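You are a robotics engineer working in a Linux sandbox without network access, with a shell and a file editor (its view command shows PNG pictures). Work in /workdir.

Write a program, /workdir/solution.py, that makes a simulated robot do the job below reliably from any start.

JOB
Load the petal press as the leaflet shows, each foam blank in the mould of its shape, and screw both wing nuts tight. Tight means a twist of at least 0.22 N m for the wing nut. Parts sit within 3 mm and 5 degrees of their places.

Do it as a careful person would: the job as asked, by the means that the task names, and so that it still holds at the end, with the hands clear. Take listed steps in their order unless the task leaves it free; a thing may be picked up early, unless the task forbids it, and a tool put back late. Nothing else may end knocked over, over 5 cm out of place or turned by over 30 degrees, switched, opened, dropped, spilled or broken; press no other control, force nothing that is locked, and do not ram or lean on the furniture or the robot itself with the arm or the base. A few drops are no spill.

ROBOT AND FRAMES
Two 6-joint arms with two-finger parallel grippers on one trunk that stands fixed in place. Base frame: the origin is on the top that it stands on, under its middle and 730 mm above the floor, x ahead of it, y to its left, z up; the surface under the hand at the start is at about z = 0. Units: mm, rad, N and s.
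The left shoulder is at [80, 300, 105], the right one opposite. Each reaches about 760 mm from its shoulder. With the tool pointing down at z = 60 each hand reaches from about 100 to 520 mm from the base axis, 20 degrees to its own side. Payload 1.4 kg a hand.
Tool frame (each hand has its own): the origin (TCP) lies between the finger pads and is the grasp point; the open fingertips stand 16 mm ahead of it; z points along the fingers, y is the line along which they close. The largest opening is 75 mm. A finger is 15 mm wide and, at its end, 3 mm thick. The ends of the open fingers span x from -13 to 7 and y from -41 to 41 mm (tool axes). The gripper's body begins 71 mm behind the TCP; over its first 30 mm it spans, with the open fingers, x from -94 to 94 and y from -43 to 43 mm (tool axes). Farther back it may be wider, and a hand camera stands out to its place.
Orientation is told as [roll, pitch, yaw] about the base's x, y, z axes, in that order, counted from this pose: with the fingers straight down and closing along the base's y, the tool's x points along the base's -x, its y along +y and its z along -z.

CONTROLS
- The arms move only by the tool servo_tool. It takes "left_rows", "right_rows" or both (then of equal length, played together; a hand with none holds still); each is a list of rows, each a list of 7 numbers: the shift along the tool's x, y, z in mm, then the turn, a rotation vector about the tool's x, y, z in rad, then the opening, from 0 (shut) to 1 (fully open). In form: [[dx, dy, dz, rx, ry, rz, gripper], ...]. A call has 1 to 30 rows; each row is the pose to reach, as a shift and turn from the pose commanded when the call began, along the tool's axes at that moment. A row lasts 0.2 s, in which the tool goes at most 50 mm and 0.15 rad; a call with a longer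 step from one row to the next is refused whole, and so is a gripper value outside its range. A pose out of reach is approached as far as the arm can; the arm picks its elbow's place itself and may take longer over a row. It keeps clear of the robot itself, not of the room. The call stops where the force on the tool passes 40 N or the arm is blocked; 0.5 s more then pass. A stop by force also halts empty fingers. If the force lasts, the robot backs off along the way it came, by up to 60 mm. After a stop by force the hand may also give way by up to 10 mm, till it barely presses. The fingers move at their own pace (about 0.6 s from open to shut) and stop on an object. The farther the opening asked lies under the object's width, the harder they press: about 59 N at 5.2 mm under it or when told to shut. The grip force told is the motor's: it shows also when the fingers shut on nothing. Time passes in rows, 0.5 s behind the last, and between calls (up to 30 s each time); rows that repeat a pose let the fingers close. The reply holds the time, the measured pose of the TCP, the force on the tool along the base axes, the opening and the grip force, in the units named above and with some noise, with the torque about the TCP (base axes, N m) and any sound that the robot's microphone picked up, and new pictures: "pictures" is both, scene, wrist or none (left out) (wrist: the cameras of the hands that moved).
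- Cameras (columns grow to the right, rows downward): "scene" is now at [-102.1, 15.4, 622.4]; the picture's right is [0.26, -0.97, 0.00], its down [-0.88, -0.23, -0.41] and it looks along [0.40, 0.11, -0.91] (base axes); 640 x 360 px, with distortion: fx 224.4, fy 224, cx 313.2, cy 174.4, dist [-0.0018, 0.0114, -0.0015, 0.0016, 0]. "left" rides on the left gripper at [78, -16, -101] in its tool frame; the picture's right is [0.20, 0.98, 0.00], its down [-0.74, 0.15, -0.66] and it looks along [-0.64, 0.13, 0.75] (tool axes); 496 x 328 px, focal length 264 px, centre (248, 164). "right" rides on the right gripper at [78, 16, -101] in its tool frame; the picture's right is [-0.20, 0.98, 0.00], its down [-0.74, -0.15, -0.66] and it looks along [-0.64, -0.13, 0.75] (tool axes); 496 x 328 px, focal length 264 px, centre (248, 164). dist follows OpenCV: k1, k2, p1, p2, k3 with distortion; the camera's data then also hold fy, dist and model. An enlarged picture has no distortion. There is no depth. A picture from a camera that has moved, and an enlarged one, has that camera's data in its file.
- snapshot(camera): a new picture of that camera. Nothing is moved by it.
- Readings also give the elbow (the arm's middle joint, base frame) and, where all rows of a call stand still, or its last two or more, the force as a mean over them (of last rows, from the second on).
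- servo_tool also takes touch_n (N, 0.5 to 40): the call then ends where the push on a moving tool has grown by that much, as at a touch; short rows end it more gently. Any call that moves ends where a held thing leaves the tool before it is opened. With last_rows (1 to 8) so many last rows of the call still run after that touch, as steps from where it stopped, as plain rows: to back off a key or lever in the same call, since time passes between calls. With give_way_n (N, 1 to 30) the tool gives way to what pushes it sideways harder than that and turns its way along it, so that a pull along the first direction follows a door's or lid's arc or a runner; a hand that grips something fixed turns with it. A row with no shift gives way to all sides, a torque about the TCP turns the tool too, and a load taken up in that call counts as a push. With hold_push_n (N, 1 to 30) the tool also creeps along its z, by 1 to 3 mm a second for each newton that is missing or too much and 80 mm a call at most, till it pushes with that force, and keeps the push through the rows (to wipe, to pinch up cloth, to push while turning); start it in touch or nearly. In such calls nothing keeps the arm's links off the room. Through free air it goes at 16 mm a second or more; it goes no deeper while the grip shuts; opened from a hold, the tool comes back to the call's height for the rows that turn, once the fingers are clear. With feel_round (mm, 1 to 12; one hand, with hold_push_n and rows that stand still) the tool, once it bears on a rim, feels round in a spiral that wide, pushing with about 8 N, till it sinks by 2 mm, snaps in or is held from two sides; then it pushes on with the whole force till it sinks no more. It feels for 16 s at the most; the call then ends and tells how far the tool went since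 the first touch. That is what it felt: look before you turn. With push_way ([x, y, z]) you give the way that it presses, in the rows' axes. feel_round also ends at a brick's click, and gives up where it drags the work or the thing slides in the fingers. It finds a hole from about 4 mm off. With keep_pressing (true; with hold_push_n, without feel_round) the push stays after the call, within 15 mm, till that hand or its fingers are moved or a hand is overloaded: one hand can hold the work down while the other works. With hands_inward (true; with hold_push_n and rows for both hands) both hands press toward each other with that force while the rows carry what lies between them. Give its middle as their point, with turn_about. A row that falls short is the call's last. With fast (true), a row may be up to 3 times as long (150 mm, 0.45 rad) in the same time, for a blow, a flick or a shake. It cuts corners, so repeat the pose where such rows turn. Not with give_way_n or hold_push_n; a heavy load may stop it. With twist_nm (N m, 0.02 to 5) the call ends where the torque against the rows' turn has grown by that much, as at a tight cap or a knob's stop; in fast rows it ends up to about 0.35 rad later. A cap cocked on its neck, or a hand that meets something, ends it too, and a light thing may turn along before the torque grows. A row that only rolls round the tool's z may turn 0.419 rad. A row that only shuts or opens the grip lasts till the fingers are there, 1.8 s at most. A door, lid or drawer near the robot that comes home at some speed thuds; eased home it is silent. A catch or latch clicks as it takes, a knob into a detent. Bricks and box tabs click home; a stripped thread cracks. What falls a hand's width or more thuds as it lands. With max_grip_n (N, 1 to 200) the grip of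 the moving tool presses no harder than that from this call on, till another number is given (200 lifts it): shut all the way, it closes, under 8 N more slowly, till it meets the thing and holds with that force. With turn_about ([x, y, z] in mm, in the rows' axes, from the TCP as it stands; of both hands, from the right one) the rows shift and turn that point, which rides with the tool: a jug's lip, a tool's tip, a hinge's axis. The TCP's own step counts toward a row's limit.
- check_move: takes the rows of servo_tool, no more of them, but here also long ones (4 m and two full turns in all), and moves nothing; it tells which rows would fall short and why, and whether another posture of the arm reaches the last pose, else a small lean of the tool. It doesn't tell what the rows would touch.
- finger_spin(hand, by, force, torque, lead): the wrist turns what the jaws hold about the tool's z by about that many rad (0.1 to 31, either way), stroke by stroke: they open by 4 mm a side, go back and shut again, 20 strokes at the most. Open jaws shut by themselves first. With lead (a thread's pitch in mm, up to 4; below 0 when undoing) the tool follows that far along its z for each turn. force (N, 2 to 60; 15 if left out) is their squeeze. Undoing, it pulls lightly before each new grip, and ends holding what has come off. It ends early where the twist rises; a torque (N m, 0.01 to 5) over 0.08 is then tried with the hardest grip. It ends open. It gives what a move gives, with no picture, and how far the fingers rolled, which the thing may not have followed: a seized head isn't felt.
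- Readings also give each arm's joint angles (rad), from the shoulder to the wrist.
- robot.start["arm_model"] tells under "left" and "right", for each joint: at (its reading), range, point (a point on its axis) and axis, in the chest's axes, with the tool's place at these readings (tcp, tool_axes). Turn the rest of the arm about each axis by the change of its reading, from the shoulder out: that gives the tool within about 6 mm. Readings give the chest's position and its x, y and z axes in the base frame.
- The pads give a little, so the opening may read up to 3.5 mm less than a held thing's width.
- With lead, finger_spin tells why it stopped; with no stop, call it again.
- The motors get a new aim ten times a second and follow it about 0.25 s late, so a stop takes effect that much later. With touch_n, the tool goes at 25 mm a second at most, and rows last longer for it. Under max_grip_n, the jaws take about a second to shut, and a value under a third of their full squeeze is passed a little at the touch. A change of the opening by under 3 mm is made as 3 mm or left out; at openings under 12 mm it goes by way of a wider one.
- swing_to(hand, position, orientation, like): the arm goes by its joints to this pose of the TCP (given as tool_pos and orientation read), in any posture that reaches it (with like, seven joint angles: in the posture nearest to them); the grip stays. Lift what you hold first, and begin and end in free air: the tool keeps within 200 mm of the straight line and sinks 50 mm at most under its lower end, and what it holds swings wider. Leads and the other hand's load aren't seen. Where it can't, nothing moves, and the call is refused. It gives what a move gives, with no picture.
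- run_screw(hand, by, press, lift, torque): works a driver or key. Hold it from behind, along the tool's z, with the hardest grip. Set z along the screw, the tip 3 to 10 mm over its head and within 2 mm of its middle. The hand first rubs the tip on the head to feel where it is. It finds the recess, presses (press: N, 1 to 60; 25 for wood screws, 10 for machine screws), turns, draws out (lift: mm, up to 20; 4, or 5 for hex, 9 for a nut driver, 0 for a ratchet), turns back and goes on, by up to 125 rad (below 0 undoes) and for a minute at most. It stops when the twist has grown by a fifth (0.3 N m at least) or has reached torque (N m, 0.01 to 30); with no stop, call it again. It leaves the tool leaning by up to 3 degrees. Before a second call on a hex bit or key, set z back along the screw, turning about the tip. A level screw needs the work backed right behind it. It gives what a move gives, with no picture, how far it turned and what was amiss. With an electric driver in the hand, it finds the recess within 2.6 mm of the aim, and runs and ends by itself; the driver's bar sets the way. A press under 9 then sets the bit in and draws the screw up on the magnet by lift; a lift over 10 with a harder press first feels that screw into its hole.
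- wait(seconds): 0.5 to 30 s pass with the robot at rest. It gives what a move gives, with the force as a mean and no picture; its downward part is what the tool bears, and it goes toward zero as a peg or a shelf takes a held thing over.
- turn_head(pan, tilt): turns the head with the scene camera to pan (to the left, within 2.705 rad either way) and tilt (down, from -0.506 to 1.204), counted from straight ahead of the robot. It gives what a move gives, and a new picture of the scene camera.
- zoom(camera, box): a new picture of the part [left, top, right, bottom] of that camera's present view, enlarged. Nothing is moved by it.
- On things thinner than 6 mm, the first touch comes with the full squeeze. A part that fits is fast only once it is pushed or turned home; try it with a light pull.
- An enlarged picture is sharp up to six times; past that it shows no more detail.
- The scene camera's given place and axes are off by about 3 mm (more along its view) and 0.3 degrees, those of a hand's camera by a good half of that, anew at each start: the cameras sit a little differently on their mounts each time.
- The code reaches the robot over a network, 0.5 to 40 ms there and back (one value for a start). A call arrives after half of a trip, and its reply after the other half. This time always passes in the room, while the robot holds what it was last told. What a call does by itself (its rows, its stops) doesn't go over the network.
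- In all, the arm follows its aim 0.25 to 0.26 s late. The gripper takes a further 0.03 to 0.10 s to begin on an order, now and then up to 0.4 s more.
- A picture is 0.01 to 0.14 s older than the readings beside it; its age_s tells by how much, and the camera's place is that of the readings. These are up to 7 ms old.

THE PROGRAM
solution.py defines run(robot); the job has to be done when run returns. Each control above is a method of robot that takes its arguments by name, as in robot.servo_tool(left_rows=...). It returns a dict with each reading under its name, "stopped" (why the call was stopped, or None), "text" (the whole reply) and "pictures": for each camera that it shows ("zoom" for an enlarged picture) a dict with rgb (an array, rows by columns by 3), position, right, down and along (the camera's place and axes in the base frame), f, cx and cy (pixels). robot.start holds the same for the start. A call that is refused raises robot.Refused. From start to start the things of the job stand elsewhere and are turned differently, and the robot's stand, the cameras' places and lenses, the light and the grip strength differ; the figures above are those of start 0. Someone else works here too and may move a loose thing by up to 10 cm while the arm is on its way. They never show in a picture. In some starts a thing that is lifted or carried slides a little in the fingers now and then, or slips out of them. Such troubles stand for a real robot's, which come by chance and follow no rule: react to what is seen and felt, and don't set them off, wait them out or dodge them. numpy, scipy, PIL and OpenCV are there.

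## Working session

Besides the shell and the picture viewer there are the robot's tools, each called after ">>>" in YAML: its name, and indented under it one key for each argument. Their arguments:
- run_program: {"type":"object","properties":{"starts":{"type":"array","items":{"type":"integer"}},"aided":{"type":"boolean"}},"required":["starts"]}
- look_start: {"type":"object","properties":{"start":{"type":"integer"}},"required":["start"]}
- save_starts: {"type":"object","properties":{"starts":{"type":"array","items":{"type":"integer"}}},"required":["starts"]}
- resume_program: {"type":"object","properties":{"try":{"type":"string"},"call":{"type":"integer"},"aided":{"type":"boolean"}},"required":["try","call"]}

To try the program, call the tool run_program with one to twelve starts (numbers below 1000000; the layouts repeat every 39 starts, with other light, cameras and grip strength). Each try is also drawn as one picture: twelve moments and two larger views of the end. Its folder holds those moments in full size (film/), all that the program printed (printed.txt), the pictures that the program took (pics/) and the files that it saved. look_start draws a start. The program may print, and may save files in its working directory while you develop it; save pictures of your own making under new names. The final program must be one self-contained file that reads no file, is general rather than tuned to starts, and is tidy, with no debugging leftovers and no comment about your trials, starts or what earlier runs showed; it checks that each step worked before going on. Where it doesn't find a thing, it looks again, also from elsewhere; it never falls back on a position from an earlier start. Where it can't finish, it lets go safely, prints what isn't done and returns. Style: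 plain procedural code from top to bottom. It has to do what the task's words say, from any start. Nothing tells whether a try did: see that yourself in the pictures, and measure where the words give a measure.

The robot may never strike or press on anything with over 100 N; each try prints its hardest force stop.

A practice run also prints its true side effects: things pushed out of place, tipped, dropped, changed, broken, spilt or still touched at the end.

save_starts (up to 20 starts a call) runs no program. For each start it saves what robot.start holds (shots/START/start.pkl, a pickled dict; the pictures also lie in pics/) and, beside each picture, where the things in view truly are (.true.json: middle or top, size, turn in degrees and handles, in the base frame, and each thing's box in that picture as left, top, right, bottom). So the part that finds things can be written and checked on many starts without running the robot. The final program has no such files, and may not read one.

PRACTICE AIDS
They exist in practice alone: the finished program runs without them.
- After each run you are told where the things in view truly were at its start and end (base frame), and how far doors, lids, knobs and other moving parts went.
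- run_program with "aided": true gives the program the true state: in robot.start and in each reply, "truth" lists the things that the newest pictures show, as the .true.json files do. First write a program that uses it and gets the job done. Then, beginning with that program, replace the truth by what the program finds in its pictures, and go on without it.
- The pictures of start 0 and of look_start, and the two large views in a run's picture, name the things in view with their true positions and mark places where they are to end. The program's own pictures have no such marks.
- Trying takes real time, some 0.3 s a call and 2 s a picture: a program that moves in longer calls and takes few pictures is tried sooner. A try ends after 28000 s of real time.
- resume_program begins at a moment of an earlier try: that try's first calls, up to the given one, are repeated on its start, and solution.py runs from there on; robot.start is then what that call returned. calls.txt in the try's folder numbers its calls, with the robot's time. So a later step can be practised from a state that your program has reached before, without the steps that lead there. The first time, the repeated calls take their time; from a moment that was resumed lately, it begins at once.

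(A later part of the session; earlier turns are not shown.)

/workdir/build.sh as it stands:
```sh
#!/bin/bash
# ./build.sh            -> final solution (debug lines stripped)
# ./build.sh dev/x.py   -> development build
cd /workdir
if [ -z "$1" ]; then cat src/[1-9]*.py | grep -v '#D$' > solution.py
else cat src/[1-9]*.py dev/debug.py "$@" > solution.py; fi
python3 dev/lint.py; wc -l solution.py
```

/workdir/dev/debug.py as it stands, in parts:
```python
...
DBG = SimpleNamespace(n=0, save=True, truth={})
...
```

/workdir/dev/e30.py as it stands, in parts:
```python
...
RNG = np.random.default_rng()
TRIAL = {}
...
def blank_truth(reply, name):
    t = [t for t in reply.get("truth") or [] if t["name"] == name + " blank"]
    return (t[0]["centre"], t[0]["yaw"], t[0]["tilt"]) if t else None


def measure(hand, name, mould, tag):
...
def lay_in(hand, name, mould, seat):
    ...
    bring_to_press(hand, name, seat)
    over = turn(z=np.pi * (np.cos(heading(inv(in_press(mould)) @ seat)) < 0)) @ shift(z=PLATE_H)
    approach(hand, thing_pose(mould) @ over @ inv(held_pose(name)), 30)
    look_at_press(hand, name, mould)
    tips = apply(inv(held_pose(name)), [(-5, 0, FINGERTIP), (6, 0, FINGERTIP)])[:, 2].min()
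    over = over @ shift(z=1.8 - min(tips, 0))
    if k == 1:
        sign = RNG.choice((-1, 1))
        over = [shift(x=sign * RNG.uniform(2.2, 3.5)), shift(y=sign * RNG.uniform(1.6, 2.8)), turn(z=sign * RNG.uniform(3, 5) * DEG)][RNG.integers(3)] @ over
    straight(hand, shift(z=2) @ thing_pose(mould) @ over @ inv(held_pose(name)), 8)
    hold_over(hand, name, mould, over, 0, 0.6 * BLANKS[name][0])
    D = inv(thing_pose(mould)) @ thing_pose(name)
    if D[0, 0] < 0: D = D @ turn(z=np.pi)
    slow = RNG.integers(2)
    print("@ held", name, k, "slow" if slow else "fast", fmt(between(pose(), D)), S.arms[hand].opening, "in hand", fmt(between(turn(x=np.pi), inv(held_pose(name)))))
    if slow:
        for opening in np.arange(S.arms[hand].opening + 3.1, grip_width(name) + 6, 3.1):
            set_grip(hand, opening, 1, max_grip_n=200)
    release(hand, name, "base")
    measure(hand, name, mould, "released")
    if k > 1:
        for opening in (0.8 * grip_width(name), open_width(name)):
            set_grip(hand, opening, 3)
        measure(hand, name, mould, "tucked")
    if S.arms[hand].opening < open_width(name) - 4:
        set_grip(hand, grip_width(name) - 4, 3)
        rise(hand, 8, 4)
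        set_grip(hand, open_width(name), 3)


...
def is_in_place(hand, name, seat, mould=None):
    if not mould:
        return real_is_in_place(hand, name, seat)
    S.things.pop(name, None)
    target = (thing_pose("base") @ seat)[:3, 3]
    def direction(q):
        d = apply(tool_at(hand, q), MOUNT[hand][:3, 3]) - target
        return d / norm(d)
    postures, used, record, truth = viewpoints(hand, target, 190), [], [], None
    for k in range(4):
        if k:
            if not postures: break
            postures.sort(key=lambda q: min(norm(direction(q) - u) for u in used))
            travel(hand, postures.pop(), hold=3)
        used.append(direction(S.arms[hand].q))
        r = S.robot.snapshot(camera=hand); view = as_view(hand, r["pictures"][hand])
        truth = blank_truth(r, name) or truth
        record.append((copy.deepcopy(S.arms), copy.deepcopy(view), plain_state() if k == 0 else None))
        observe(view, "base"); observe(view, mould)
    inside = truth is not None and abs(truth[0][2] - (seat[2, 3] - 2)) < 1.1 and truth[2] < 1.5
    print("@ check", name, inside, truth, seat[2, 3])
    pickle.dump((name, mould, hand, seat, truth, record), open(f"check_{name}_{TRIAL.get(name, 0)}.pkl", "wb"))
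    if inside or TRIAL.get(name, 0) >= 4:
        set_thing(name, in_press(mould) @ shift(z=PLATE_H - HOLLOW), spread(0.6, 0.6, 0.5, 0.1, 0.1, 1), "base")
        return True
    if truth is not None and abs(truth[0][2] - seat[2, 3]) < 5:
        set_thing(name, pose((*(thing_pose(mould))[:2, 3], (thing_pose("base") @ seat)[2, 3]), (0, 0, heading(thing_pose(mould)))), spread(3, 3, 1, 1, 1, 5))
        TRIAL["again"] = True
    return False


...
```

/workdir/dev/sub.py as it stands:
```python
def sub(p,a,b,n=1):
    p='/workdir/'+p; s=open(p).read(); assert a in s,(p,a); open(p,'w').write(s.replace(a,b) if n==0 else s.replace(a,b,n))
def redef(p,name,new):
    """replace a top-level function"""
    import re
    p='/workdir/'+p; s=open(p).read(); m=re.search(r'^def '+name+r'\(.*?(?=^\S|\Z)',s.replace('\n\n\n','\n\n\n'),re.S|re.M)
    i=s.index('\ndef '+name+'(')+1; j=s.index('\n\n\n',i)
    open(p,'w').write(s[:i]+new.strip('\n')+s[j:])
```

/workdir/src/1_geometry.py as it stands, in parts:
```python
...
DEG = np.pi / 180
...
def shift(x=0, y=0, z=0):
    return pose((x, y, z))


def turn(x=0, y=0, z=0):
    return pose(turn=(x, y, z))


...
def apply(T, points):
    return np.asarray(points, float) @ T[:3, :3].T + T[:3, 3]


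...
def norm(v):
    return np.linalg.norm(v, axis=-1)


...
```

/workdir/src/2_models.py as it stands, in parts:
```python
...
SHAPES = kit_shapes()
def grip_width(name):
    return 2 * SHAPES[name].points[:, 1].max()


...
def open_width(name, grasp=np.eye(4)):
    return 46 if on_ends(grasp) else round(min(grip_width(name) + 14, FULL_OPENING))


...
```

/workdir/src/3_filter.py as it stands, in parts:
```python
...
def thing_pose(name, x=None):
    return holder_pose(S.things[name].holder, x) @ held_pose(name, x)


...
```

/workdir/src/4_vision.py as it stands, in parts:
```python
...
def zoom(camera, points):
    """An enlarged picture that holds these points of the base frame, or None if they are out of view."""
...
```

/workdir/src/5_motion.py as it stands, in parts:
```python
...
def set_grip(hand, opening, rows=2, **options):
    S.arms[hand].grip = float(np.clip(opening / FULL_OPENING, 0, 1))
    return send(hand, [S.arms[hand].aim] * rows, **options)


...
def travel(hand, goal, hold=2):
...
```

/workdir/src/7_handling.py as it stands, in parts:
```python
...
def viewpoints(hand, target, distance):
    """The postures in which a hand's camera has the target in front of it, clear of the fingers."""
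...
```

View /workdir/pics/a.png

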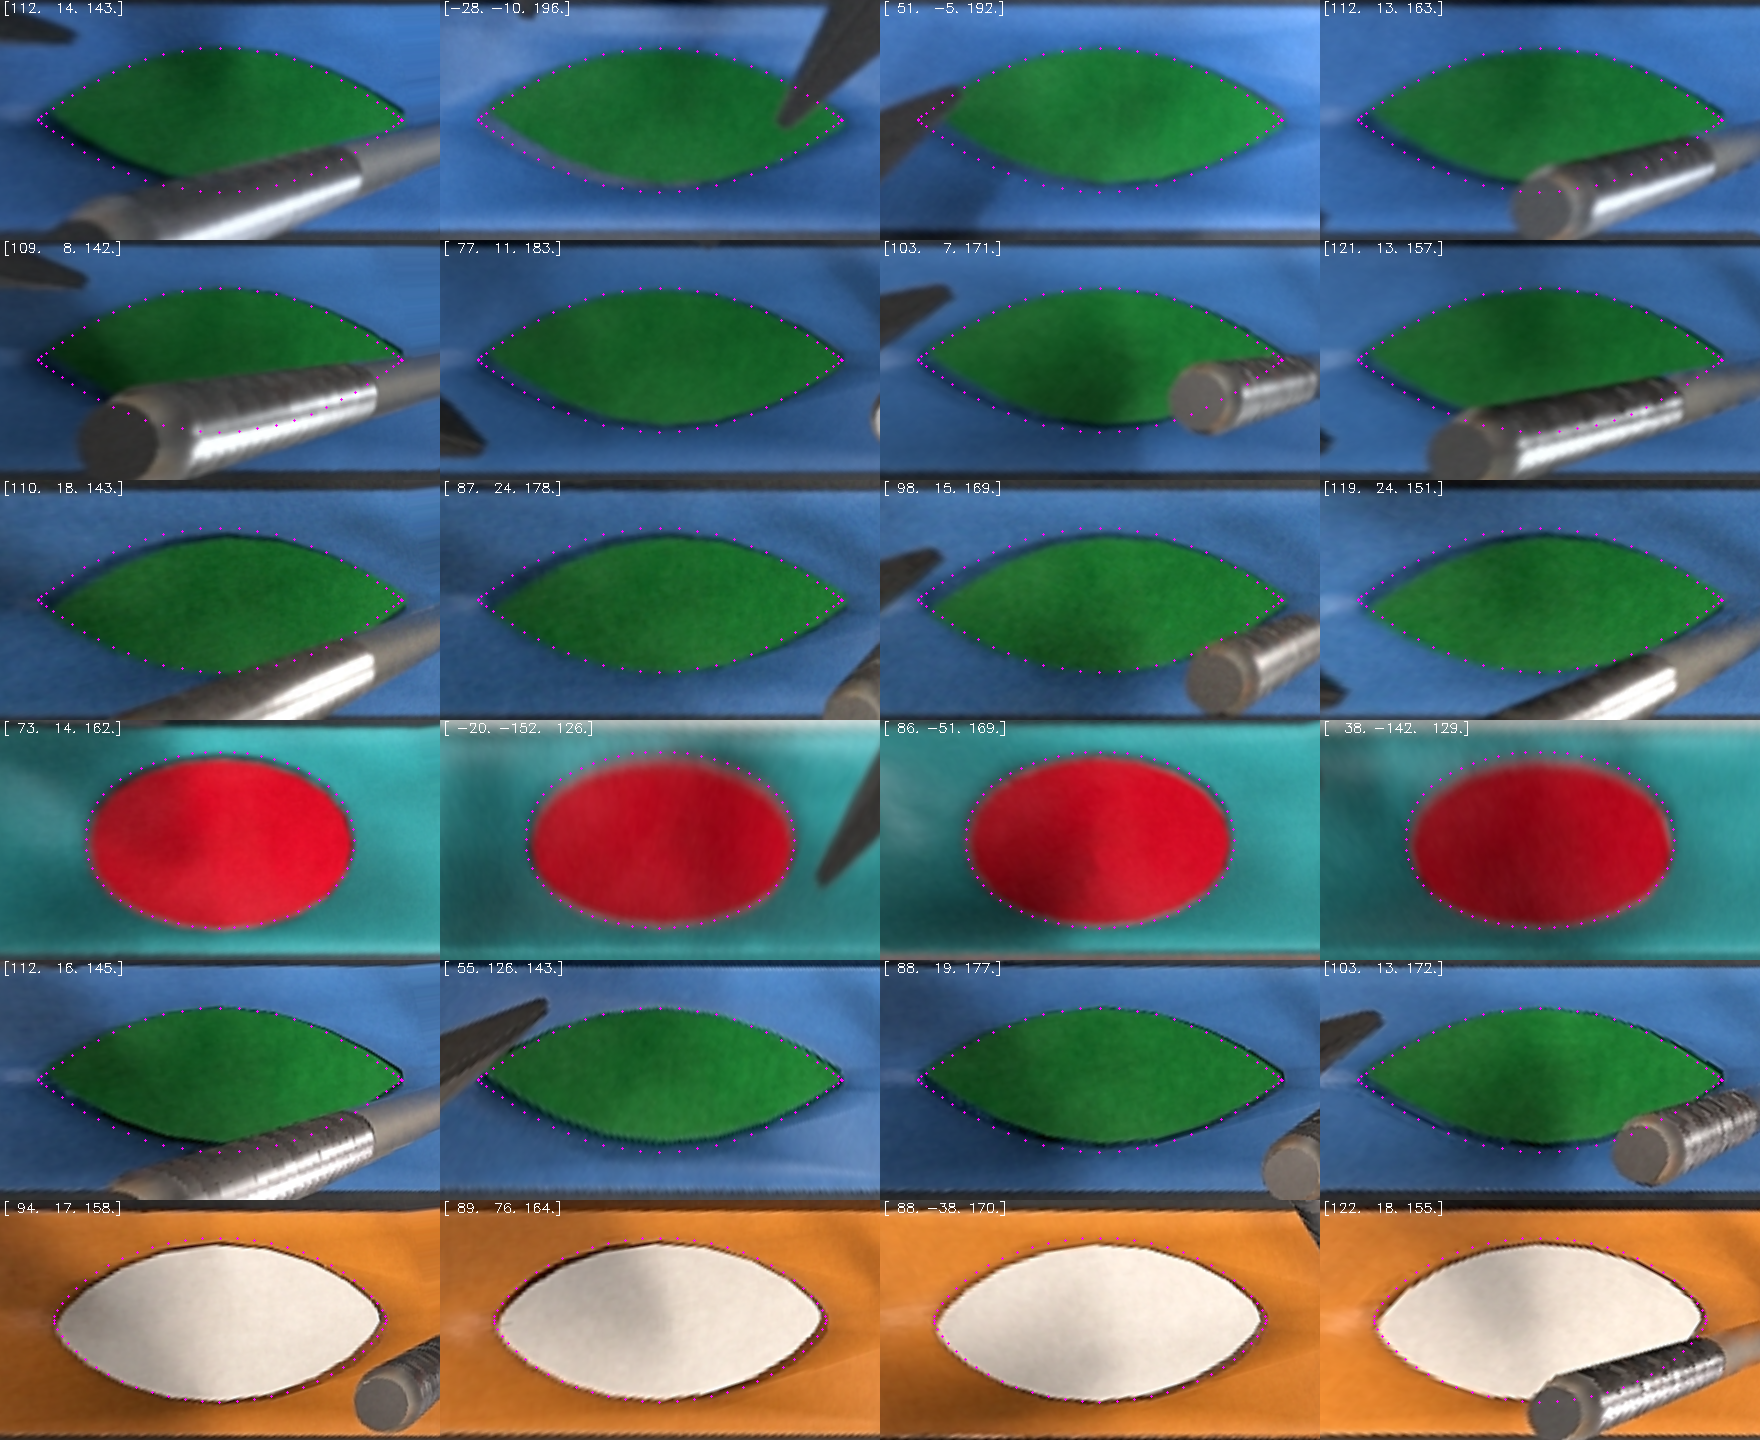

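```bash
cd /workdir && grep -n -A32 '@ check leaf False' runs/061_start20/log.txt | cut -c1-150 | grep -v ' try ' | head -40; cp dev/e30.py dev/e31.py && python3 - <<'EOF'
exec(open('/workdir/dev/sub.py').read())
p='dev/e31.py'
sub(p,'''        over = [shift(x=sign * RNG.uniform(2.2, 3.5)), shift(y=sign * RNG.uniform(1.6, 2.8)), turn(z=sign * RNG.uniform(3, 5) * DEG)][RNG.integers(3)] @ over
''','''        big = {"leaf": 1, "lily": 1.3, "tulip": 2.2}[name]
        over = [shift(x=sign * RNG.uniform(2.2, 3.5) * big ** 0.3), shift(y=sign * RNG.uniform(3, 5)), turn(z=sign * big * RNG.uniform(3.5, 7) * DEG)][RNG.choice(3, p=(0.45, 0.15, 0.4))] @ over
''')
sub(p,"slow = RNG.integers(2)","slow = 0")
sub(p,'''    if k > 1:
        for opening in (0.8 * grip_width(name), open_width(name)):
            set_grip(hand, opening, 3)
        measure(hand, name, mould, "tucked")
''','')
sub(p,'''    postures, used, record, truth = viewpoints(hand, target, 190), [], [], None
    for k in range(4):
        if k:
            if not postures: break
            postures.sort(key=lambda q: min(norm(direction(q) - u) for u in used))
            travel(hand, postures.pop(), hold=3)
''','''    postures, used, record, truth = viewpoints(hand, target, 200) + viewpoints(hand, target, 240), [], [], None
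    postures.sort(key=lambda q: direction(q) @ thing_pose("base")[:3, 1])
    for k in range(3):
        if k:
            if not postures: break
            travel(hand, postures.pop(1 - k), hold=3)
''')
sub(p,'''        truth = blank_truth(r, name) or truth
''','''        truth = blank_truth(r, name) or truth
        view = zoom(hand, apply(thing_pose(mould), 1.1 * SHAPES[mould].points)) or view
''')
sub(p,'''open(f"check_{name}_{TRIAL.get(name, 0)}.pkl", "wb"))''','''open(f"check_{name}_{DBG.n}.pkl", "wb"))
    TRIAL[name + "c"] = TRIAL.get(name + "c", 0) + 1''')
sub(p,"if inside or TRIAL.get(name, 0) >= 4:","if inside or TRIAL[name + 'c'] >= 5:")
EOF
./build.sh dev/r0.py dev/e31.py
```

```text
191:@ check leaf False ([363.0, 216.0, 26.0], 164.0, 4) 26.000000000000004
192-   ! setback: the leaf isn't in its place
193-Trying again: the leaf isn't in its place
194-   plan leaf: 4 ways from 6.8, direct 16.2, relay 18.0
195-   way left [  4.41  -0.   -14.03  -0.   -16.    -0.  ]
196-   travel left legs=2 checks=3 margin=-0 least 25 ends 30 26
197-   fit#68 left leaf: q=0.96 n=62 chi=0.4 d=[ 1.92  0.65 -0.27  0.01 -0.04 -0.16]
198-   fit#69 left leaf: q=0.86 n=72 chi=0.8 d=[-0.01  0.17 -0.09  0.02 -0.2   0.64]
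199-   fit#70 left leaf: q=0.79 n=77 chi=0.2 d=[ 0.28  0.03 -0.18  0.05 -0.17 -0.01]
205-   align 4 [-1.    0.08  1.49 -0.1   0.12 -0.22]
206-   gripped leaf: 0.0 of 34.0, 24.1 N
207-! setback: the fingers have missed the leaf
208-Trying again: the fingers have missed the leaf
209-   TRUTH petal mould (366.0, 214.0, 20.0) -17.0 0
210-   TRUTH leaf blank (365.0, 213.0, 24.0) 162.0 0
211-   fit#71 left base: q=0.87 n=214 chi=0.3 d=[ 0.17  0.04  0.05  0.01 -0.08  0.07]
212-   fit#72 left blue mould: q=0.93 n=100 chi=6.4 d=[-0.13  0.96  0.08  0.02  0.04 -0.05]
213-   travel left legs=2 checks=9 margin=-0 least 25 ends 25 29
214-   fit#73 left base: q=0.74 n=291 chi=0.7 d=[ 0.45 -0.19 -0.27  0.01  0.02 -0.07]
215-   fit#74 left blue mould: q=0.90 n=213 chi=1.9 d=[-0.05  0.39 -0.35 -0.01 -0.05 -0.12]
216-   travel left legs=2 checks=3 margin=-0 least 25 ends 28 30
217-   fit#75 left base: q=0.92 n=190 chi=0.3 d=[-0.39  0.11 -0.08  0.04  0.06  0.05]
218-   fit#76 left blue mould: q=0.95 n=137 chi=4.6 d=[-0.18  0.77  0.13  0.01  0.08 -0.07]
219-   travel left legs=2 checks=3 margin=-0 least 26 ends 28 30
220-   fit#77 left base: q=0.90 n=238 chi=1.0 d=[-0.68  0.2  -0.49 -0.03  0.21  0.05]
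221-   fit#78 left blue mould: q=0.94 n=176 chi=3.6 d=[-0.2   0.66 -0.07 -0.   -0.02 -0.07]
222-@ check leaf True ([365.0, 213.0, 24.0], 162.0, 0) 26.0
223-CHECKPOINT orange_mould time 222.5 call 160
2359 solution.py
```

>>> run_program:
  starts: [98,99,100,101,102,103,104,105,106,107,108,109]
  aided: true

```text
start 98: the program ran to its end; ended at 548 s after 387 calls; force stops 0; side effects: none; picture: runs/062_start98/film.png
truly, at the start (base frame, mm): press base middle [365.0, 214.0, 59.0], turned -16.0 degrees; petal mould middle [298.0, 636.0, 12.0], turned 106.0 degrees; leaf blank middle [325.0, 385.0, 16.0], turned -90.0 degrees; mould cover middle [500.0, -114.0, 11.0], turned -40.0 degrees; petal mould middle [476.0, 535.0, 12.0], turned -35.0 degrees; lily blank middle [430.0, 385.0, 16.0], turned -90.0 degrees; mould cover middle [325.0, -157.0, 12.0], turned -90.0 degrees; petal mould middle [160.0, 613.0, 12.0], turned 70.0 degrees; tulip blank middle [220.0, 385.0, 16.0], turned -90.0 degrees; mould cover middle [202.0, -215.0, 12.0], turned -59.0 degrees; clamp bar middle [395.0, 18.0, 13.0], turned -6.0 degrees; washer middle [265.0, 35.0, 15.0], turned 90.0 degrees; washer middle [265.0, -27.0, 15.0], turned 90.0 degrees; wing nut middle [151.0, -37.0, 9.0], turned -108.0 degrees; wing nut middle [155.0, -93.0, 9.0], turned -3.0 degrees; leaflet middle [593.0, 195.0, 133.0], turned -90.0 degrees
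truly, at the end (base frame, mm): press base middle [365.0, 214.0, 59.0], turned -16.0 degrees; petal mould middle [365.0, 215.0, 20.0], turned -16.0 degrees; mould cover middle [500.0, -114.0, 11.0], turned -40.0 degrees; petal mould middle [366.0, 215.0, 32.0], turned -16.0 degrees; mould cover middle [325.0, -157.0, 12.0], turned -90.0 degrees; petal mould middle [364.0, 215.0, 44.0], turned -16.0 degrees; tulip blank middle [365.0, 214.0, 48.0], turned 162.0 degrees; mould cover middle [202.0, -215.0, 12.0], turned -59.0 degrees; clamp bar middle [395.0, 18.0, 13.0], turned -6.0 degrees; washer middle [265.0, 35.0, 15.0], turned 90.0 degrees; washer middle [265.0, -27.0, 15.0], turned 90.0 degrees; wing nut middle [151.0, -37.0, 9.0], turned -108.0 degrees; wing nut middle [155.0, -93.0, 9.0], turned -3.0 degrees
! setback: the fingers have missed the leaf
! setback: the fingers have missed the lily
! setback: the fingers have missed the tulip
The press is loaded and both wing nuts are tight.

start 99: the program ran to its end; ended at 547 s after 435 calls; force stops 0; side effects: none; picture: runs/062_start99/film.png
truly, at the start (base frame, mm): press base middle [417.0, 199.0, 59.0], turned -158.0 degrees; petal mould middle [359.0, 605.0, 12.0], turned 93.0 degrees; leaf blank middle [358.0, 406.0, 16.0], turned -93.0 degrees; mould cover middle [530.0, -116.0, 12.0], turned -128.0 degrees; petal mould middle [518.0, 609.0, 12.0], turned -137.0 degrees; lily blank middle [463.0, 400.0, 16.0], turned -93.0 degrees; mould cover middle [383.0, -150.0, 12.0], turned -81.0 degrees; petal mould middle [208.0, 574.0, 12.0], turned 33.0 degrees; mould cover middle [278.0, -193.0, 12.0], turned 96.0 degrees; clamp bar middle [440.0, 5.0, 13.0], turned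 0.0 degrees; washer middle [315.0, 35.0, 15.0], turned 90.0 degrees; washer middle [315.0, -27.0, 15.0], turned 90.0 degrees; wing nut middle [110.0, 19.0, 9.0], turned 49.0 degrees; wing nut middle [264.0, -16.0, 15.0], turned -6.0 degrees; parts board middle [375.0, -95.0, 7.0], turned -90.0 degrees; parts board middle [364.0, 506.0, 7.0], turned -93.0 degrees
truly, at the end (base frame, mm): press base middle [417.0, 199.0, 59.0], turned -158.0 degrees; petal mould middle [416.0, 199.0, 20.0], turned 22.0 degrees; mould cover middle [530.0, -116.0, 12.0], turned -128.0 degrees; petal mould middle [418.0, 199.0, 32.0], turned -158.0 degrees; mould cover middle [383.0, -150.0, 12.0], turned -81.0 degrees; petal mould middle [416.0, 199.0, 44.0], turned 22.0 degrees; tulip blank middle [417.0, 200.0, 48.0], turned -163.0 degrees; mould cover middle [278.0, -193.0, 12.0], turned 96.0 degrees; clamp bar middle [440.0, 5.0, 13.0], turned 0.0 degrees; washer middle [315.0, 35.0, 15.0], turned 90.0 degrees; washer middle [315.0, -27.0, 15.0], turned 90.0 degrees; wing nut middle [110.0, 19.0, 9.0], turned 49.0 degrees; wing nut middle [264.0, -16.0, 15.0], turned -6.0 degrees
! setback: the fingers have missed the leaf
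! setback: the fingers have missed the lily
The press is loaded and both wing nuts are tight.

start 100: the program ran to its end; ended at 597 s after 480 calls; force stops 0; side effects: none; picture: runs/062_start100/film.png
truly, at the start (base frame, mm): press base middle [251.0, 220.0, 59.0], turned -163.0 degrees; petal mould middle [298.0, 662.0, 12.0], turned 90.0 degrees; leaf blank middle [291.0, 406.0, 16.0], turned -93.0 degrees; mould cover middle [463.0, -37.0, 12.0], turned -164.0 degrees; petal mould middle [433.0, 580.0, 12.0], turned -98.0 degrees; lily blank middle [396.0, 401.0, 16.0], turned -93.0 degrees; mould cover middle [416.0, -183.0, 12.0], turned -136.0 degrees; petal mould middle [162.0, 602.0, 12.0], turned 132.0 degrees; mould cover middle [231.0, -146.0, 12.0], turned -176.0 degrees; clamp bar middle [390.0, 55.0, 13.0], turned 0.0 degrees; washer middle [265.0, 85.0, 15.0], turned 90.0 degrees; washer middle [265.0, 23.0, 15.0], turned 90.0 degrees; wing nut middle [153.0, 103.0, 9.0], turned 91.0 degrees; wing nut middle [92.0, 45.0, 9.0], turned -145.0 degrees; leaflet middle [593.0, 245.0, 133.0], turned -90.0 degrees; parts board middle [296.0, 506.0, 7.0], turned -93.0 degrees
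truly, at the end (base frame, mm): press base middle [251.0, 220.0, 59.0], turned -163.0 degrees; petal mould middle [252.0, 220.0, 20.0], turned 17.0 degrees; mould cover middle [463.0, -37.0, 12.0], turned -164.0 degrees; petal mould middle [251.0, 221.0, 32.0], turned -163.0 degrees; mould cover middle [416.0, -183.0, 12.0], turned -136.0 degrees; petal mould middle [250.0, 221.0, 44.0], turned 17.0 degrees; tulip blank middle [250.0, 222.0, 48.0], turned -161.0 degrees; mould cover middle [231.0, -146.0, 12.0], turned -176.0 degrees; clamp bar middle [390.0, 55.0, 13.0], turned 0.0 degrees; washer middle [265.0, 85.0, 15.0], turned 90.0 degrees; washer middle [265.0, 23.0, 15.0], turned 90.0 degrees; wing nut middle [153.0, 103.0, 9.0], turned 91.0 degrees; wing nut middle [92.0, 45.0, 9.0], turned -145.0 degrees
! slip leaf [246.51 223.29  68.11]
! setback: the leaf has slipped out of the fingers
! slip leaf [245.57 223.77  67.3 ]
! setback: the leaf has slipped out of the fingers
! setback: the fingers have missed the leaf
! setback: the fingers have missed the lily
The press is loaded and both wing nuts are tight.

start 101: the program ran to its end; ended at 510 s after 398 calls; force stops 0; side effects: none; picture: runs/062_start101/film.png
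truly, at the start (base frame, mm): press base middle [354.0, 108.0, 59.0], turned -156.0 degrees; petal mould middle [369.0, 460.0, 12.0], turned -92.0 degrees; leaf blank middle [363.0, 298.0, 16.0], turned -92.0 degrees; mould cover middle [536.0, -259.0, 12.0], turned 145.0 degrees; petal mould middle [460.0, 441.0, 12.0], turned 104.0 degrees; lily blank middle [468.0, 295.0, 16.0], turned -92.0 degrees; mould cover middle [380.0, -290.0, 12.0], turned 72.0 degrees; petal mould middle [185.0, 451.0, 11.0], turned -173.0 degrees; tulip blank middle [258.0, 302.0, 16.0], turned -92.0 degrees; mould cover middle [267.0, -297.0, 12.0], turned 79.0 degrees; clamp bar middle [440.0, -95.0, 13.0], turned 0.0 degrees; washer middle [315.0, -65.0, 15.0], turned 90.0 degrees; washer middle [315.0, -127.0, 15.0], turned 90.0 degrees; wing nut middle [275.0, -121.0, 15.0], turned -96.0 degrees; wing nut middle [77.0, -97.0, 9.0], turned 28.0 degrees; parts board middle [367.0, 398.0, 7.0], turned -92.0 degrees
truly, at the end (base frame, mm): press base middle [354.0, 107.0, 59.0], turned -156.0 degrees; petal mould middle [354.0, 107.0, 20.0], turned -156.0 degrees; mould cover middle [536.0, -259.0, 12.0], turned 145.0 degrees; petal mould middle [353.0, 108.0, 32.0], turned 24.0 degrees; mould cover middle [380.0, -290.0, 12.0], turned 72.0 degrees; petal mould middle [353.0, 106.0, 44.0], turned -156.0 degrees; tulip blank middle [353.0, 107.0, 48.0], turned 26.0 degrees; mould cover middle [267.0, -297.0, 12.0], turned 79.0 degrees; clamp bar middle [440.0, -95.0, 13.0], turned 0.0 degrees; washer middle [315.0, -65.0, 15.0], turned 90.0 degrees; washer middle [315.0, -127.0, 15.0], turned 90.0 degrees; wing nut middle [275.0, -121.0, 15.0], turned -96.0 degrees; wing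 nut middle [77.0, -97.0, 9.0], turned 28.0 degrees
! setback: the leaf needs another grasp
! setback: the fingers have missed the lily
The press is loaded and both wing nuts are tight.

start 102: the program ran to its end; ended at 572 s after 461 calls; force stops 0; side effects: none; picture: runs/062_start102/film.png
truly, at the start (base frame, mm): press base middle [396.0, 200.0, 59.0], turned -141.0 degrees; petal mould middle [364.0, 550.0, 12.0], turned -93.0 degrees; leaf blank middle [355.0, 389.0, 16.0], turned -93.0 degrees; mould cover middle [503.0, -182.0, 12.0], turned 101.0 degrees; petal mould middle [505.0, 575.0, 12.0], turned 59.0 degrees; lily blank middle [460.0, 383.0, 16.0], turned -93.0 degrees; mould cover middle [341.0, -245.0, 12.0], turned 1.0 degrees; petal mould middle [180.0, 509.0, 11.0], turned -26.0 degrees; tulip blank middle [250.0, 395.0, 16.0], turned -93.0 degrees; mould cover middle [155.0, -164.0, 10.0], turned -45.0 degrees; clamp bar middle [424.0, -24.0, 13.0], turned 1.0 degrees; washer middle [299.0, 4.0, 15.0], turned 91.0 degrees; washer middle [299.0, -58.0, 15.0], turned 91.0 degrees; wing nut middle [160.0, 58.0, 9.0], turned 107.0 degrees; wing nut middle [229.0, -25.0, 15.0], turned 157.0 degrees; parts board middle [360.0, -125.0, 7.0], turned -89.0 degrees
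truly, at the end (base frame, mm): press base middle [396.0, 200.0, 59.0], turned -141.0 degrees; petal mould middle [397.0, 200.0, 20.0], turned -141.0 degrees; mould cover middle [503.0, -182.0, 12.0], turned 101.0 degrees; petal mould middle [395.0, 200.0, 32.0], turned 39.0 degrees; mould cover middle [341.0, -245.0, 12.0], turned 1.0 degrees; petal mould middle [395.0, 200.0, 44.0], turned 39.0 degrees; tulip blank middle [395.0, 200.0, 48.0], turned -140.0 degrees; mould cover middle [155.0, -164.0, 10.0], turned -45.0 degrees; clamp bar middle [424.0, -24.0, 13.0], turned 1.0 degrees; washer middle [299.0, 4.0, 15.0], turned 91.0 degrees; washer middle [299.0, -58.0, 15.0], turned 91.0 degrees; wing nut middle [160.0, 58.0, 9.0], turned 107.0 degrees; wing nut middle [229.0, -25.0, 15.0], turned 157.0 degrees
! setback: the fingers have missed the leaf
! slip tulip [398.8  201.4   89.32]
! setback: the tulip has slipped out of the fingers
! setback: the fingers have missed the tulip
! setback: the fingers have missed the tulip
! setback: the tulip is out of reach
! setback: the fingers have missed the tulip
! setback: the tulip is out of reach
The press is loaded and both wing nuts are tight.

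start 103: the program ran to its end; ended at 621 s after 477 calls; force stops 0; side effects: none; picture: runs/062_start103/film.png
truly, at the start (base frame, mm): press base middle [284.0, 230.0, 59.0], turned 10.0 degrees; petal mould middle [354.0, 580.0, 12.0], turned -87.0 degrees; leaf blank middle [364.0, 418.0, 16.0], turned -87.0 degrees; mould cover middle [526.0, -183.0, 12.0], turned -16.0 degrees; petal mould middle [482.0, 614.0, 12.0], turned -63.0 degrees; lily blank middle [468.0, 424.0, 16.0], turned -87.0 degrees; mould cover middle [429.0, -37.0, 12.0], turned -176.0 degrees; petal mould middle [88.0, 509.0, 6.0], turned -50.0 degrees; mould cover middle [179.0, -136.0, 10.0], turned -58.0 degrees; clamp bar middle [440.0, 55.0, 13.0], turned 0.0 degrees; washer middle [315.0, 85.0, 15.0], turned 90.0 degrees; washer middle [315.0, 23.0, 15.0], turned 90.0 degrees; wing nut middle [204.0, -8.0, 9.0], turned -7.0 degrees; wing nut middle [145.0, 73.0, 9.0], turned -9.0 degrees; leaflet middle [643.0, 245.0, 133.0], turned -90.0 degrees; parts board middle [358.0, 518.0, 7.0], turned -87.0 degrees
truly, at the end (base frame, mm): press base middle [284.0, 230.0, 59.0], turned 10.0 degrees; petal mould middle [283.0, 230.0, 20.0], turned -170.0 degrees; mould cover middle [526.0, -183.0, 12.0], turned -16.0 degrees; petal mould middle [284.0, 229.0, 32.0], turned 10.0 degrees; mould cover middle [429.0, -37.0, 12.0], turned -176.0 degrees; petal mould middle [284.0, 230.0, 44.0], turned -170.0 degrees; tulip blank middle [283.0, 229.0, 48.0], turned -172.0 degrees; mould cover middle [179.0, -136.0, 10.0], turned -58.0 degrees; clamp bar middle [440.0, 55.0, 13.0], turned 0.0 degrees; washer middle [315.0, 85.0, 15.0], turned 90.0 degrees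; washer middle [315.0, 23.0, 15.0], turned 90.0 degrees; wing nut middle [204.0, -8.0, 9.0], turned -7.0 degrees; wing nut middle [145.0, 73.0, 9.0], turned -9.0 degrees
! setback: the fingers have missed the leaf
! setback: the fingers have missed the lily
! slip tulip [278.34 227.07 157.2 ]
The press is loaded and both wing nuts are tight.

start 104: the program ran to its end; ended at 464 s after 351 calls; force stops 0; side effects: none; picture: runs/062_start104/film.png
truly, at the start (base frame, mm): press base middle [335.0, 206.0, 59.0], turned -165.0 degrees; petal mould middle [301.0, 538.0, 12.0], turned 88.0 degrees; leaf blank middle [305.0, 390.0, 16.0], turned -91.0 degrees; mould cover middle [434.0, -209.0, 12.0], turned -118.0 degrees; petal mould middle [442.0, 541.0, 12.0], turned -87.0 degrees; lily blank middle [410.0, 387.0, 16.0], turned -91.0 degrees; mould cover middle [325.0, -157.0, 12.0], turned -90.0 degrees; petal mould middle [154.0, 577.0, 12.0], turned 140.0 degrees; mould cover middle [220.0, -157.0, 12.0], turned -90.0 degrees; clamp bar middle [390.0, 5.0, 13.0], turned 0.0 degrees; washer middle [265.0, 35.0, 15.0], turned 90.0 degrees; washer middle [265.0, -27.0, 15.0], turned 90.0 degrees; wing nut middle [55.0, -78.0, 9.0], turned -74.0 degrees; wing nut middle [190.0, 22.0, 15.0], turned 130.0 degrees; leaflet middle [593.0, 195.0, 133.0], turned -90.0 degrees; parts board middle [325.0, -95.0, 7.0], turned -90.0 degrees
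truly, at the end (base frame, mm): press base middle [335.0, 206.0, 59.0], turned -164.0 degrees; petal mould middle [334.0, 206.0, 20.0], turned 15.0 degrees; mould cover middle [434.0, -209.0, 12.0], turned -118.0 degrees; petal mould middle [334.0, 206.0, 32.0], turned -165.0 degrees; mould cover middle [325.0, -157.0, 12.0], turned -90.0 degrees; petal mould middle [334.0, 206.0, 44.0], turned 15.0 degrees; tulip blank middle [334.0, 207.0, 48.0], turned -165.0 degrees; mould cover middle [220.0, -157.0, 12.0], turned -90.0 degrees; clamp bar middle [390.0, 5.0, 13.0], turned 0.0 degrees; washer middle [265.0, 35.0, 15.0], turned 90.0 degrees; washer middle [265.0, -27.0, 15.0], turned 90.0 degrees; wing nut middle [55.0, -78.0, 9.0], turned -74.0 degrees; wing nut middle [190.0, 22.0, 15.0], turned 130.0 degrees
! slip lily [335.06 206.61 157.26]
! setback: the fingers have missed the tulip
The press is loaded and both wing nuts are tight.

start 105: the program ran to its end; ended at 583 s after 432 calls; force stops 0; side effects: none; picture: runs/062_start105/film.png
truly, at the start (base frame, mm): press base middle [373.0, 201.0, 59.0], turned 165.0 degrees; petal mould middle [362.0, 528.0, 12.0], turned -93.0 degrees; leaf blank middle [353.0, 366.0, 16.0], turned -93.0 degrees; mould cover middle [483.0, -235.0, 12.0], turned -72.0 degrees; petal mould middle [512.0, 600.0, 12.0], turned 68.0 degrees; lily blank middle [457.0, 360.0, 16.0], turned -93.0 degrees; mould cover middle [351.0, -163.0, 12.0], turned 95.0 degrees; petal mould middle [225.0, 550.0, 12.0], turned 53.0 degrees; tulip blank middle [248.0, 372.0, 16.0], turned -93.0 degrees; mould cover middle [270.0, -157.0, 12.0], turned -90.0 degrees; clamp bar middle [440.0, 5.0, 13.0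], turned 0.0 degrees; washer middle [315.0, 35.0, 15.0], turned 90.0 degrees; washer middle [315.0, -27.0, 15.0], turned 90.0 degrees; wing nut middle [211.0, 73.0, 7.0], turned 176.0 degrees; wing nut middle [119.0, -106.0, 9.0], turned -88.0 degrees; parts board middle [358.0, 466.0, 7.0], turned -93.0 degrees
truly, at the end (base frame, mm): press base middle [373.0, 201.0, 59.0], turned 165.0 degrees; petal mould middle [374.0, 200.0, 20.0], turned 165.0 degrees; mould cover middle [483.0, -235.0, 12.0], turned -72.0 degrees; petal mould middle [374.0, 201.0, 32.0], turned -15.0 degrees; mould cover middle [351.0, -163.0, 12.0], turned 95.0 degrees; petal mould middle [372.0, 200.0, 44.0], turned -15.0 degrees; tulip blank middle [373.0, 200.0, 48.0], turned 170.0 degrees; mould cover middle [270.0, -157.0, 12.0], turned -90.0 degrees; clamp bar middle [440.0, 5.0, 13.0], turned 0.0 degrees; washer middle [315.0, 35.0, 15.0], turned 90.0 degrees; washer middle [315.0, -27.0, 15.0], turned 90.0 degrees; wing nut middle [211.0, 73.0, 7.0], turned 176.0 degrees; wing nut middle [119.0, -106.0, 9.0], turned -88.0 degrees
! setback: the fingers have missed the leaf
! slip lily [370.14 198.69  80.52]
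! setback: the lily has slipped out of the fingers
! setback: the fingers have missed the lily
! setback: the lily is out of reach
! slip tulip [374.95 204.15  90.14]
! setback: the tulip has slipped out of the fingers
The press is loaded and both wing nuts are tight.

start 106: the program ran to its end; ended at 477 s after 354 calls; force stops 0; side effects: none; picture: runs/062_start106/film.png
truly, at the start (base frame, mm): press base middle [270.0, 97.0, 59.0], turned 23.0 degrees; petal mould middle [356.0, 469.0, 12.0], turned -72.0 degrees; leaf blank middle [348.0, 300.0, 16.0], turned -95.0 degrees; mould cover middle [475.0, -308.0, 12.0], turned 37.0 degrees; petal mould middle [500.0, 519.0, 12.0], turned -73.0 degrees; lily blank middle [453.0, 290.0, 16.0], turned -95.0 degrees; mould cover middle [341.0, -256.0, 12.0], turned -93.0 degrees; petal mould middle [166.0, 485.0, 10.0], turned 162.0 degrees; tulip blank middle [244.0, 309.0, 16.0], turned -95.0 degrees; mould cover middle [210.0, -345.0, 12.0], turned 112.0 degrees; clamp bar middle [406.0, -89.0, 13.0], turned 141.0 degrees; washer middle [292.0, -61.0, 15.0], turned 87.0 degrees; washer middle [289.0, -123.0, 15.0], turned 87.0 degrees; wing nut middle [219.0, -35.0, 15.0], turned -62.0 degrees; wing nut middle [230.0, -187.0, 15.0], turned -36.0 degrees; parts board middle [357.0, 399.0, 7.0], turned -95.0 degrees
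truly, at the end (base frame, mm): press base middle [270.0, 97.0, 59.0], turned 23.0 degrees; petal mould middle [271.0, 96.0, 20.0], turned 23.0 degrees; mould cover middle [475.0, -308.0, 12.0], turned 37.0 degrees; petal mould middle [270.0, 96.0, 32.0], turned -157.0 degrees; mould cover middle [341.0, -256.0, 12.0], turned -93.0 degrees; petal mould middle [269.0, 97.0, 44.0], turned 23.0 degrees; tulip blank middle [270.0, 97.0, 48.0], turned -154.0 degrees; mould cover middle [210.0, -345.0, 12.0], turned 112.0 degrees; clamp bar middle [406.0, -89.0, 13.0], turned 141.0 degrees; washer middle [292.0, -61.0, 15.0], turned 87.0 degrees; washer middle [289.0, -123.0, 15.0], turned 87.0 degrees; wing nut middle [219.0, -35.0, 15.0], turned -62.0 degrees; wing nut middle [230.0, -187.0, 15.0], turned -36.0 degrees
! setback: the fingers have missed the leaf
! setback: the fingers have missed the lily
The press is loaded and both wing nuts are tight.

start 107: the program ran to its end; ended at 577 s after 424 calls; force stops 0; side effects: none; picture: runs/062_start107/film.png
truly, at the start (base frame, mm): press base middle [283.0, 53.0, 59.0], turned -1.0 degrees; petal mould middle [356.0, 539.0, 12.0], turned -97.0 degrees; leaf blank middle [356.0, 308.0, 16.0], turned -87.0 degrees; mould cover middle [509.0, -337.0, 12.0], turned 146.0 degrees; petal mould middle [510.0, 468.0, 12.0], turned 0.0 degrees; lily blank middle [461.0, 312.0, 16.0], turned -87.0 degrees; mould cover middle [375.0, -257.0, 12.0], turned -90.0 degrees; petal mould middle [208.0, 459.0, 12.0], turned 55.0 degrees; tulip blank middle [251.0, 303.0, 16.0], turned -87.0 degrees; mould cover middle [270.0, -257.0, 12.0], turned -90.0 degrees; clamp bar middle [458.0, -39.0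, 13.0], turned -73.0 degrees; washer middle [315.0, -65.0, 15.0], turned 90.0 degrees; washer middle [315.0, -127.0, 15.0], turned 90.0 degrees; wing nut middle [161.0, -296.0, 9.0], turned 59.0 degrees; wing nut middle [68.0, -101.0, 9.0], turned -154.0 degrees; parts board middle [375.0, -195.0, 7.0], turned -90.0 degrees
truly, at the end (base frame, mm): press base middle [283.0, 53.0, 59.0], turned -1.0 degrees; petal mould middle [282.0, 54.0, 20.0], turned 180.0 degrees; mould cover middle [509.0, -337.0, 12.0], turned 146.0 degrees; petal mould middle [283.0, 53.0, 32.0], turned -1.0 degrees; mould cover middle [375.0, -257.0, 12.0], turned -90.0 degrees; petal mould middle [283.0, 53.0, 44.0], turned -1.0 degrees; tulip blank middle [283.0, 52.0, 48.0], turned 180.0 degrees; mould cover middle [270.0, -257.0, 12.0], turned -90.0 degrees; clamp bar middle [458.0, -39.0, 13.0], turned -73.0 degrees; washer middle [315.0, -65.0, 15.0], turned 90.0 degrees; washer middle [315.0, -127.0, 15.0], turned 90.0 degrees; wing nut middle [161.0, -296.0, 9.0], turned 59.0 degrees; wing nut middle [68.0, -101.0, 9.0], turned -154.0 degrees
! setback: the fingers have missed the leaf
! setback: the fingers have missed the leaf
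! setback: the fingers have missed the leaf
! setback: the fingers have missed the lily
The press is loaded and both wing nuts are tight.

start 108: the program ran to its end; ended at 590 s after 444 calls; force stops 0; side effects: none; picture: runs/062_start108/film.png
truly, at the start (base frame, mm): press base middle [399.0, 120.0, 59.0], turned 150.0 degrees; petal mould middle [363.0, 475.0, 12.0], turned -95.0 degrees; leaf blank middle [348.0, 314.0, 16.0], turned -95.0 degrees; mould cover middle [478.0, -300.0, 12.0], turned 93.0 degrees; petal mould middle [492.0, 475.0, 12.0], turned -127.0 degrees; lily blank middle [452.0, 304.0, 16.0], turned -95.0 degrees; mould cover middle [366.0, -237.0, 12.0], turned -92.0 degrees; petal mould middle [212.0, 518.0, 12.0], turned 105.0 degrees; tulip blank middle [243.0, 324.0, 16.0], turned -95.0 degrees; mould cover middle [235.0, -236.0, 12.0], turned 167.0 degrees; clamp bar middle [437.0, -77.0, 13.0], turned -2.0 degrees; washer middle [313.0, -42.0, 15.0], turned 88.0 degrees; washer middle [311.0, -104.0, 15.0], turned 88.0 degrees; wing nut middle [261.0, -32.0, 15.0], turned 97.0 degrees; wing nut middle [44.0, -82.0, 9.0], turned 155.0 degrees; parts board middle [357.0, 413.0, 7.0], turned -95.0 degrees
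truly, at the end (base frame, mm): press base middle [399.0, 120.0, 59.0], turned 150.0 degrees; petal mould middle [398.0, 121.0, 20.0], turned 150.0 degrees; mould cover middle [478.0, -300.0, 12.0], turned 93.0 degrees; petal mould middle [399.0, 120.0, 32.0], turned 149.0 degrees; mould cover middle [366.0, -237.0, 12.0], turned -92.0 degrees; petal mould middle [399.0, 121.0, 44.0], turned -30.0 degrees; tulip blank middle [399.0, 121.0, 48.0], turned 151.0 degrees; mould cover middle [235.0, -236.0, 12.0], turned 167.0 degrees; clamp bar middle [437.0, -77.0, 13.0], turned -2.0 degrees; washer middle [313.0, -42.0, 15.0], turned 88.0 degrees; washer middle [311.0, -104.0, 15.0], turned 88.0 degrees; wing nut middle [261.0, -32.0, 15.0], turned 97.0 degrees; wing nut middle [44.0, -82.0, 9.0], turned 155.0 degrees
! setback: the fingers have missed the leaf
! setback: the fingers have missed the lily
The press is loaded and both wing nuts are tight.

start 109: the program ran to its end; ended at 599 s after 459 calls; force stops 0; side effects: none; picture: runs/062_start109/film.png
truly, at the start (base frame, mm): press base middle [242.0, 89.0, 59.0], turned 110.0 degrees; petal mould middle [301.0, 462.0, 12.0], turned -86.0 degrees; leaf blank middle [313.0, 301.0, 16.0], turned -86.0 degrees; mould cover middle [485.0, -290.0, 12.0], turned 15.0 degrees; petal mould middle [461.0, 447.0, 12.0], turned 2.0 degrees; lily blank middle [418.0, 308.0, 16.0], turned -86.0 degrees; mould cover middle [321.0, -298.0, 12.0], turned 91.0 degrees; petal mould middle [168.0, 539.0, 12.0], turned 141.0 degrees; tulip blank middle [208.0, 293.0, 16.0], turned -86.0 degrees; mould cover middle [246.0, -309.0, 12.0], turned -93.0 degrees; clamp bar middle [411.0,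 -11.0, 12.0], turned 105.0 degrees; washer middle [265.0, -65.0, 15.0], turned 90.0 degrees; washer middle [265.0, -127.0, 15.0], turned 90.0 degrees; wing nut middle [46.0, -152.0, 9.0], turned 97.0 degrees; wing nut middle [155.0, -98.0, 8.0], turned 157.0 degrees; parts board middle [325.0, -195.0, 7.0], turned -90.0 degrees
truly, at the end (base frame, mm): press base middle [242.0, 89.0, 59.0], turned 110.0 degrees; petal mould middle [241.0, 90.0, 20.0], turned 110.0 degrees; mould cover middle [485.0, -290.0, 12.0], turned 15.0 degrees; petal mould middle [241.0, 90.0, 32.0], turned -70.0 degrees; mould cover middle [321.0, -298.0, 12.0], turned 91.0 degrees; petal mould middle [241.0, 90.0, 44.0], turned -70.0 degrees; tulip blank middle [240.0, 90.0, 48.0], turned -71.0 degrees; mould cover middle [246.0, -309.0, 12.0], turned -93.0 degrees; clamp bar middle [411.0, -11.0, 12.0], turned 105.0 degrees; washer middle [265.0, -65.0, 15.0], turned 90.0 degrees; washer middle [265.0, -127.0, 15.0], turned 90.0 degrees; wing nut middle [46.0, -152.0, 9.0], turned 97.0 degrees; wing nut middle [155.0, -98.0, 8.0], turned 157.0 degrees
! slip leaf [241.93  91.43  44.69]
! setback: the fingers have missed the leaf
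! slip orange mould [378.53 423.74 128.43]
! slip lily [417.06 310.87  53.55]
! setback: the lily has slipped out of the fingers
! setback: the fingers have missed the tulip
The press is loaded and both wing nuts are tight.
```

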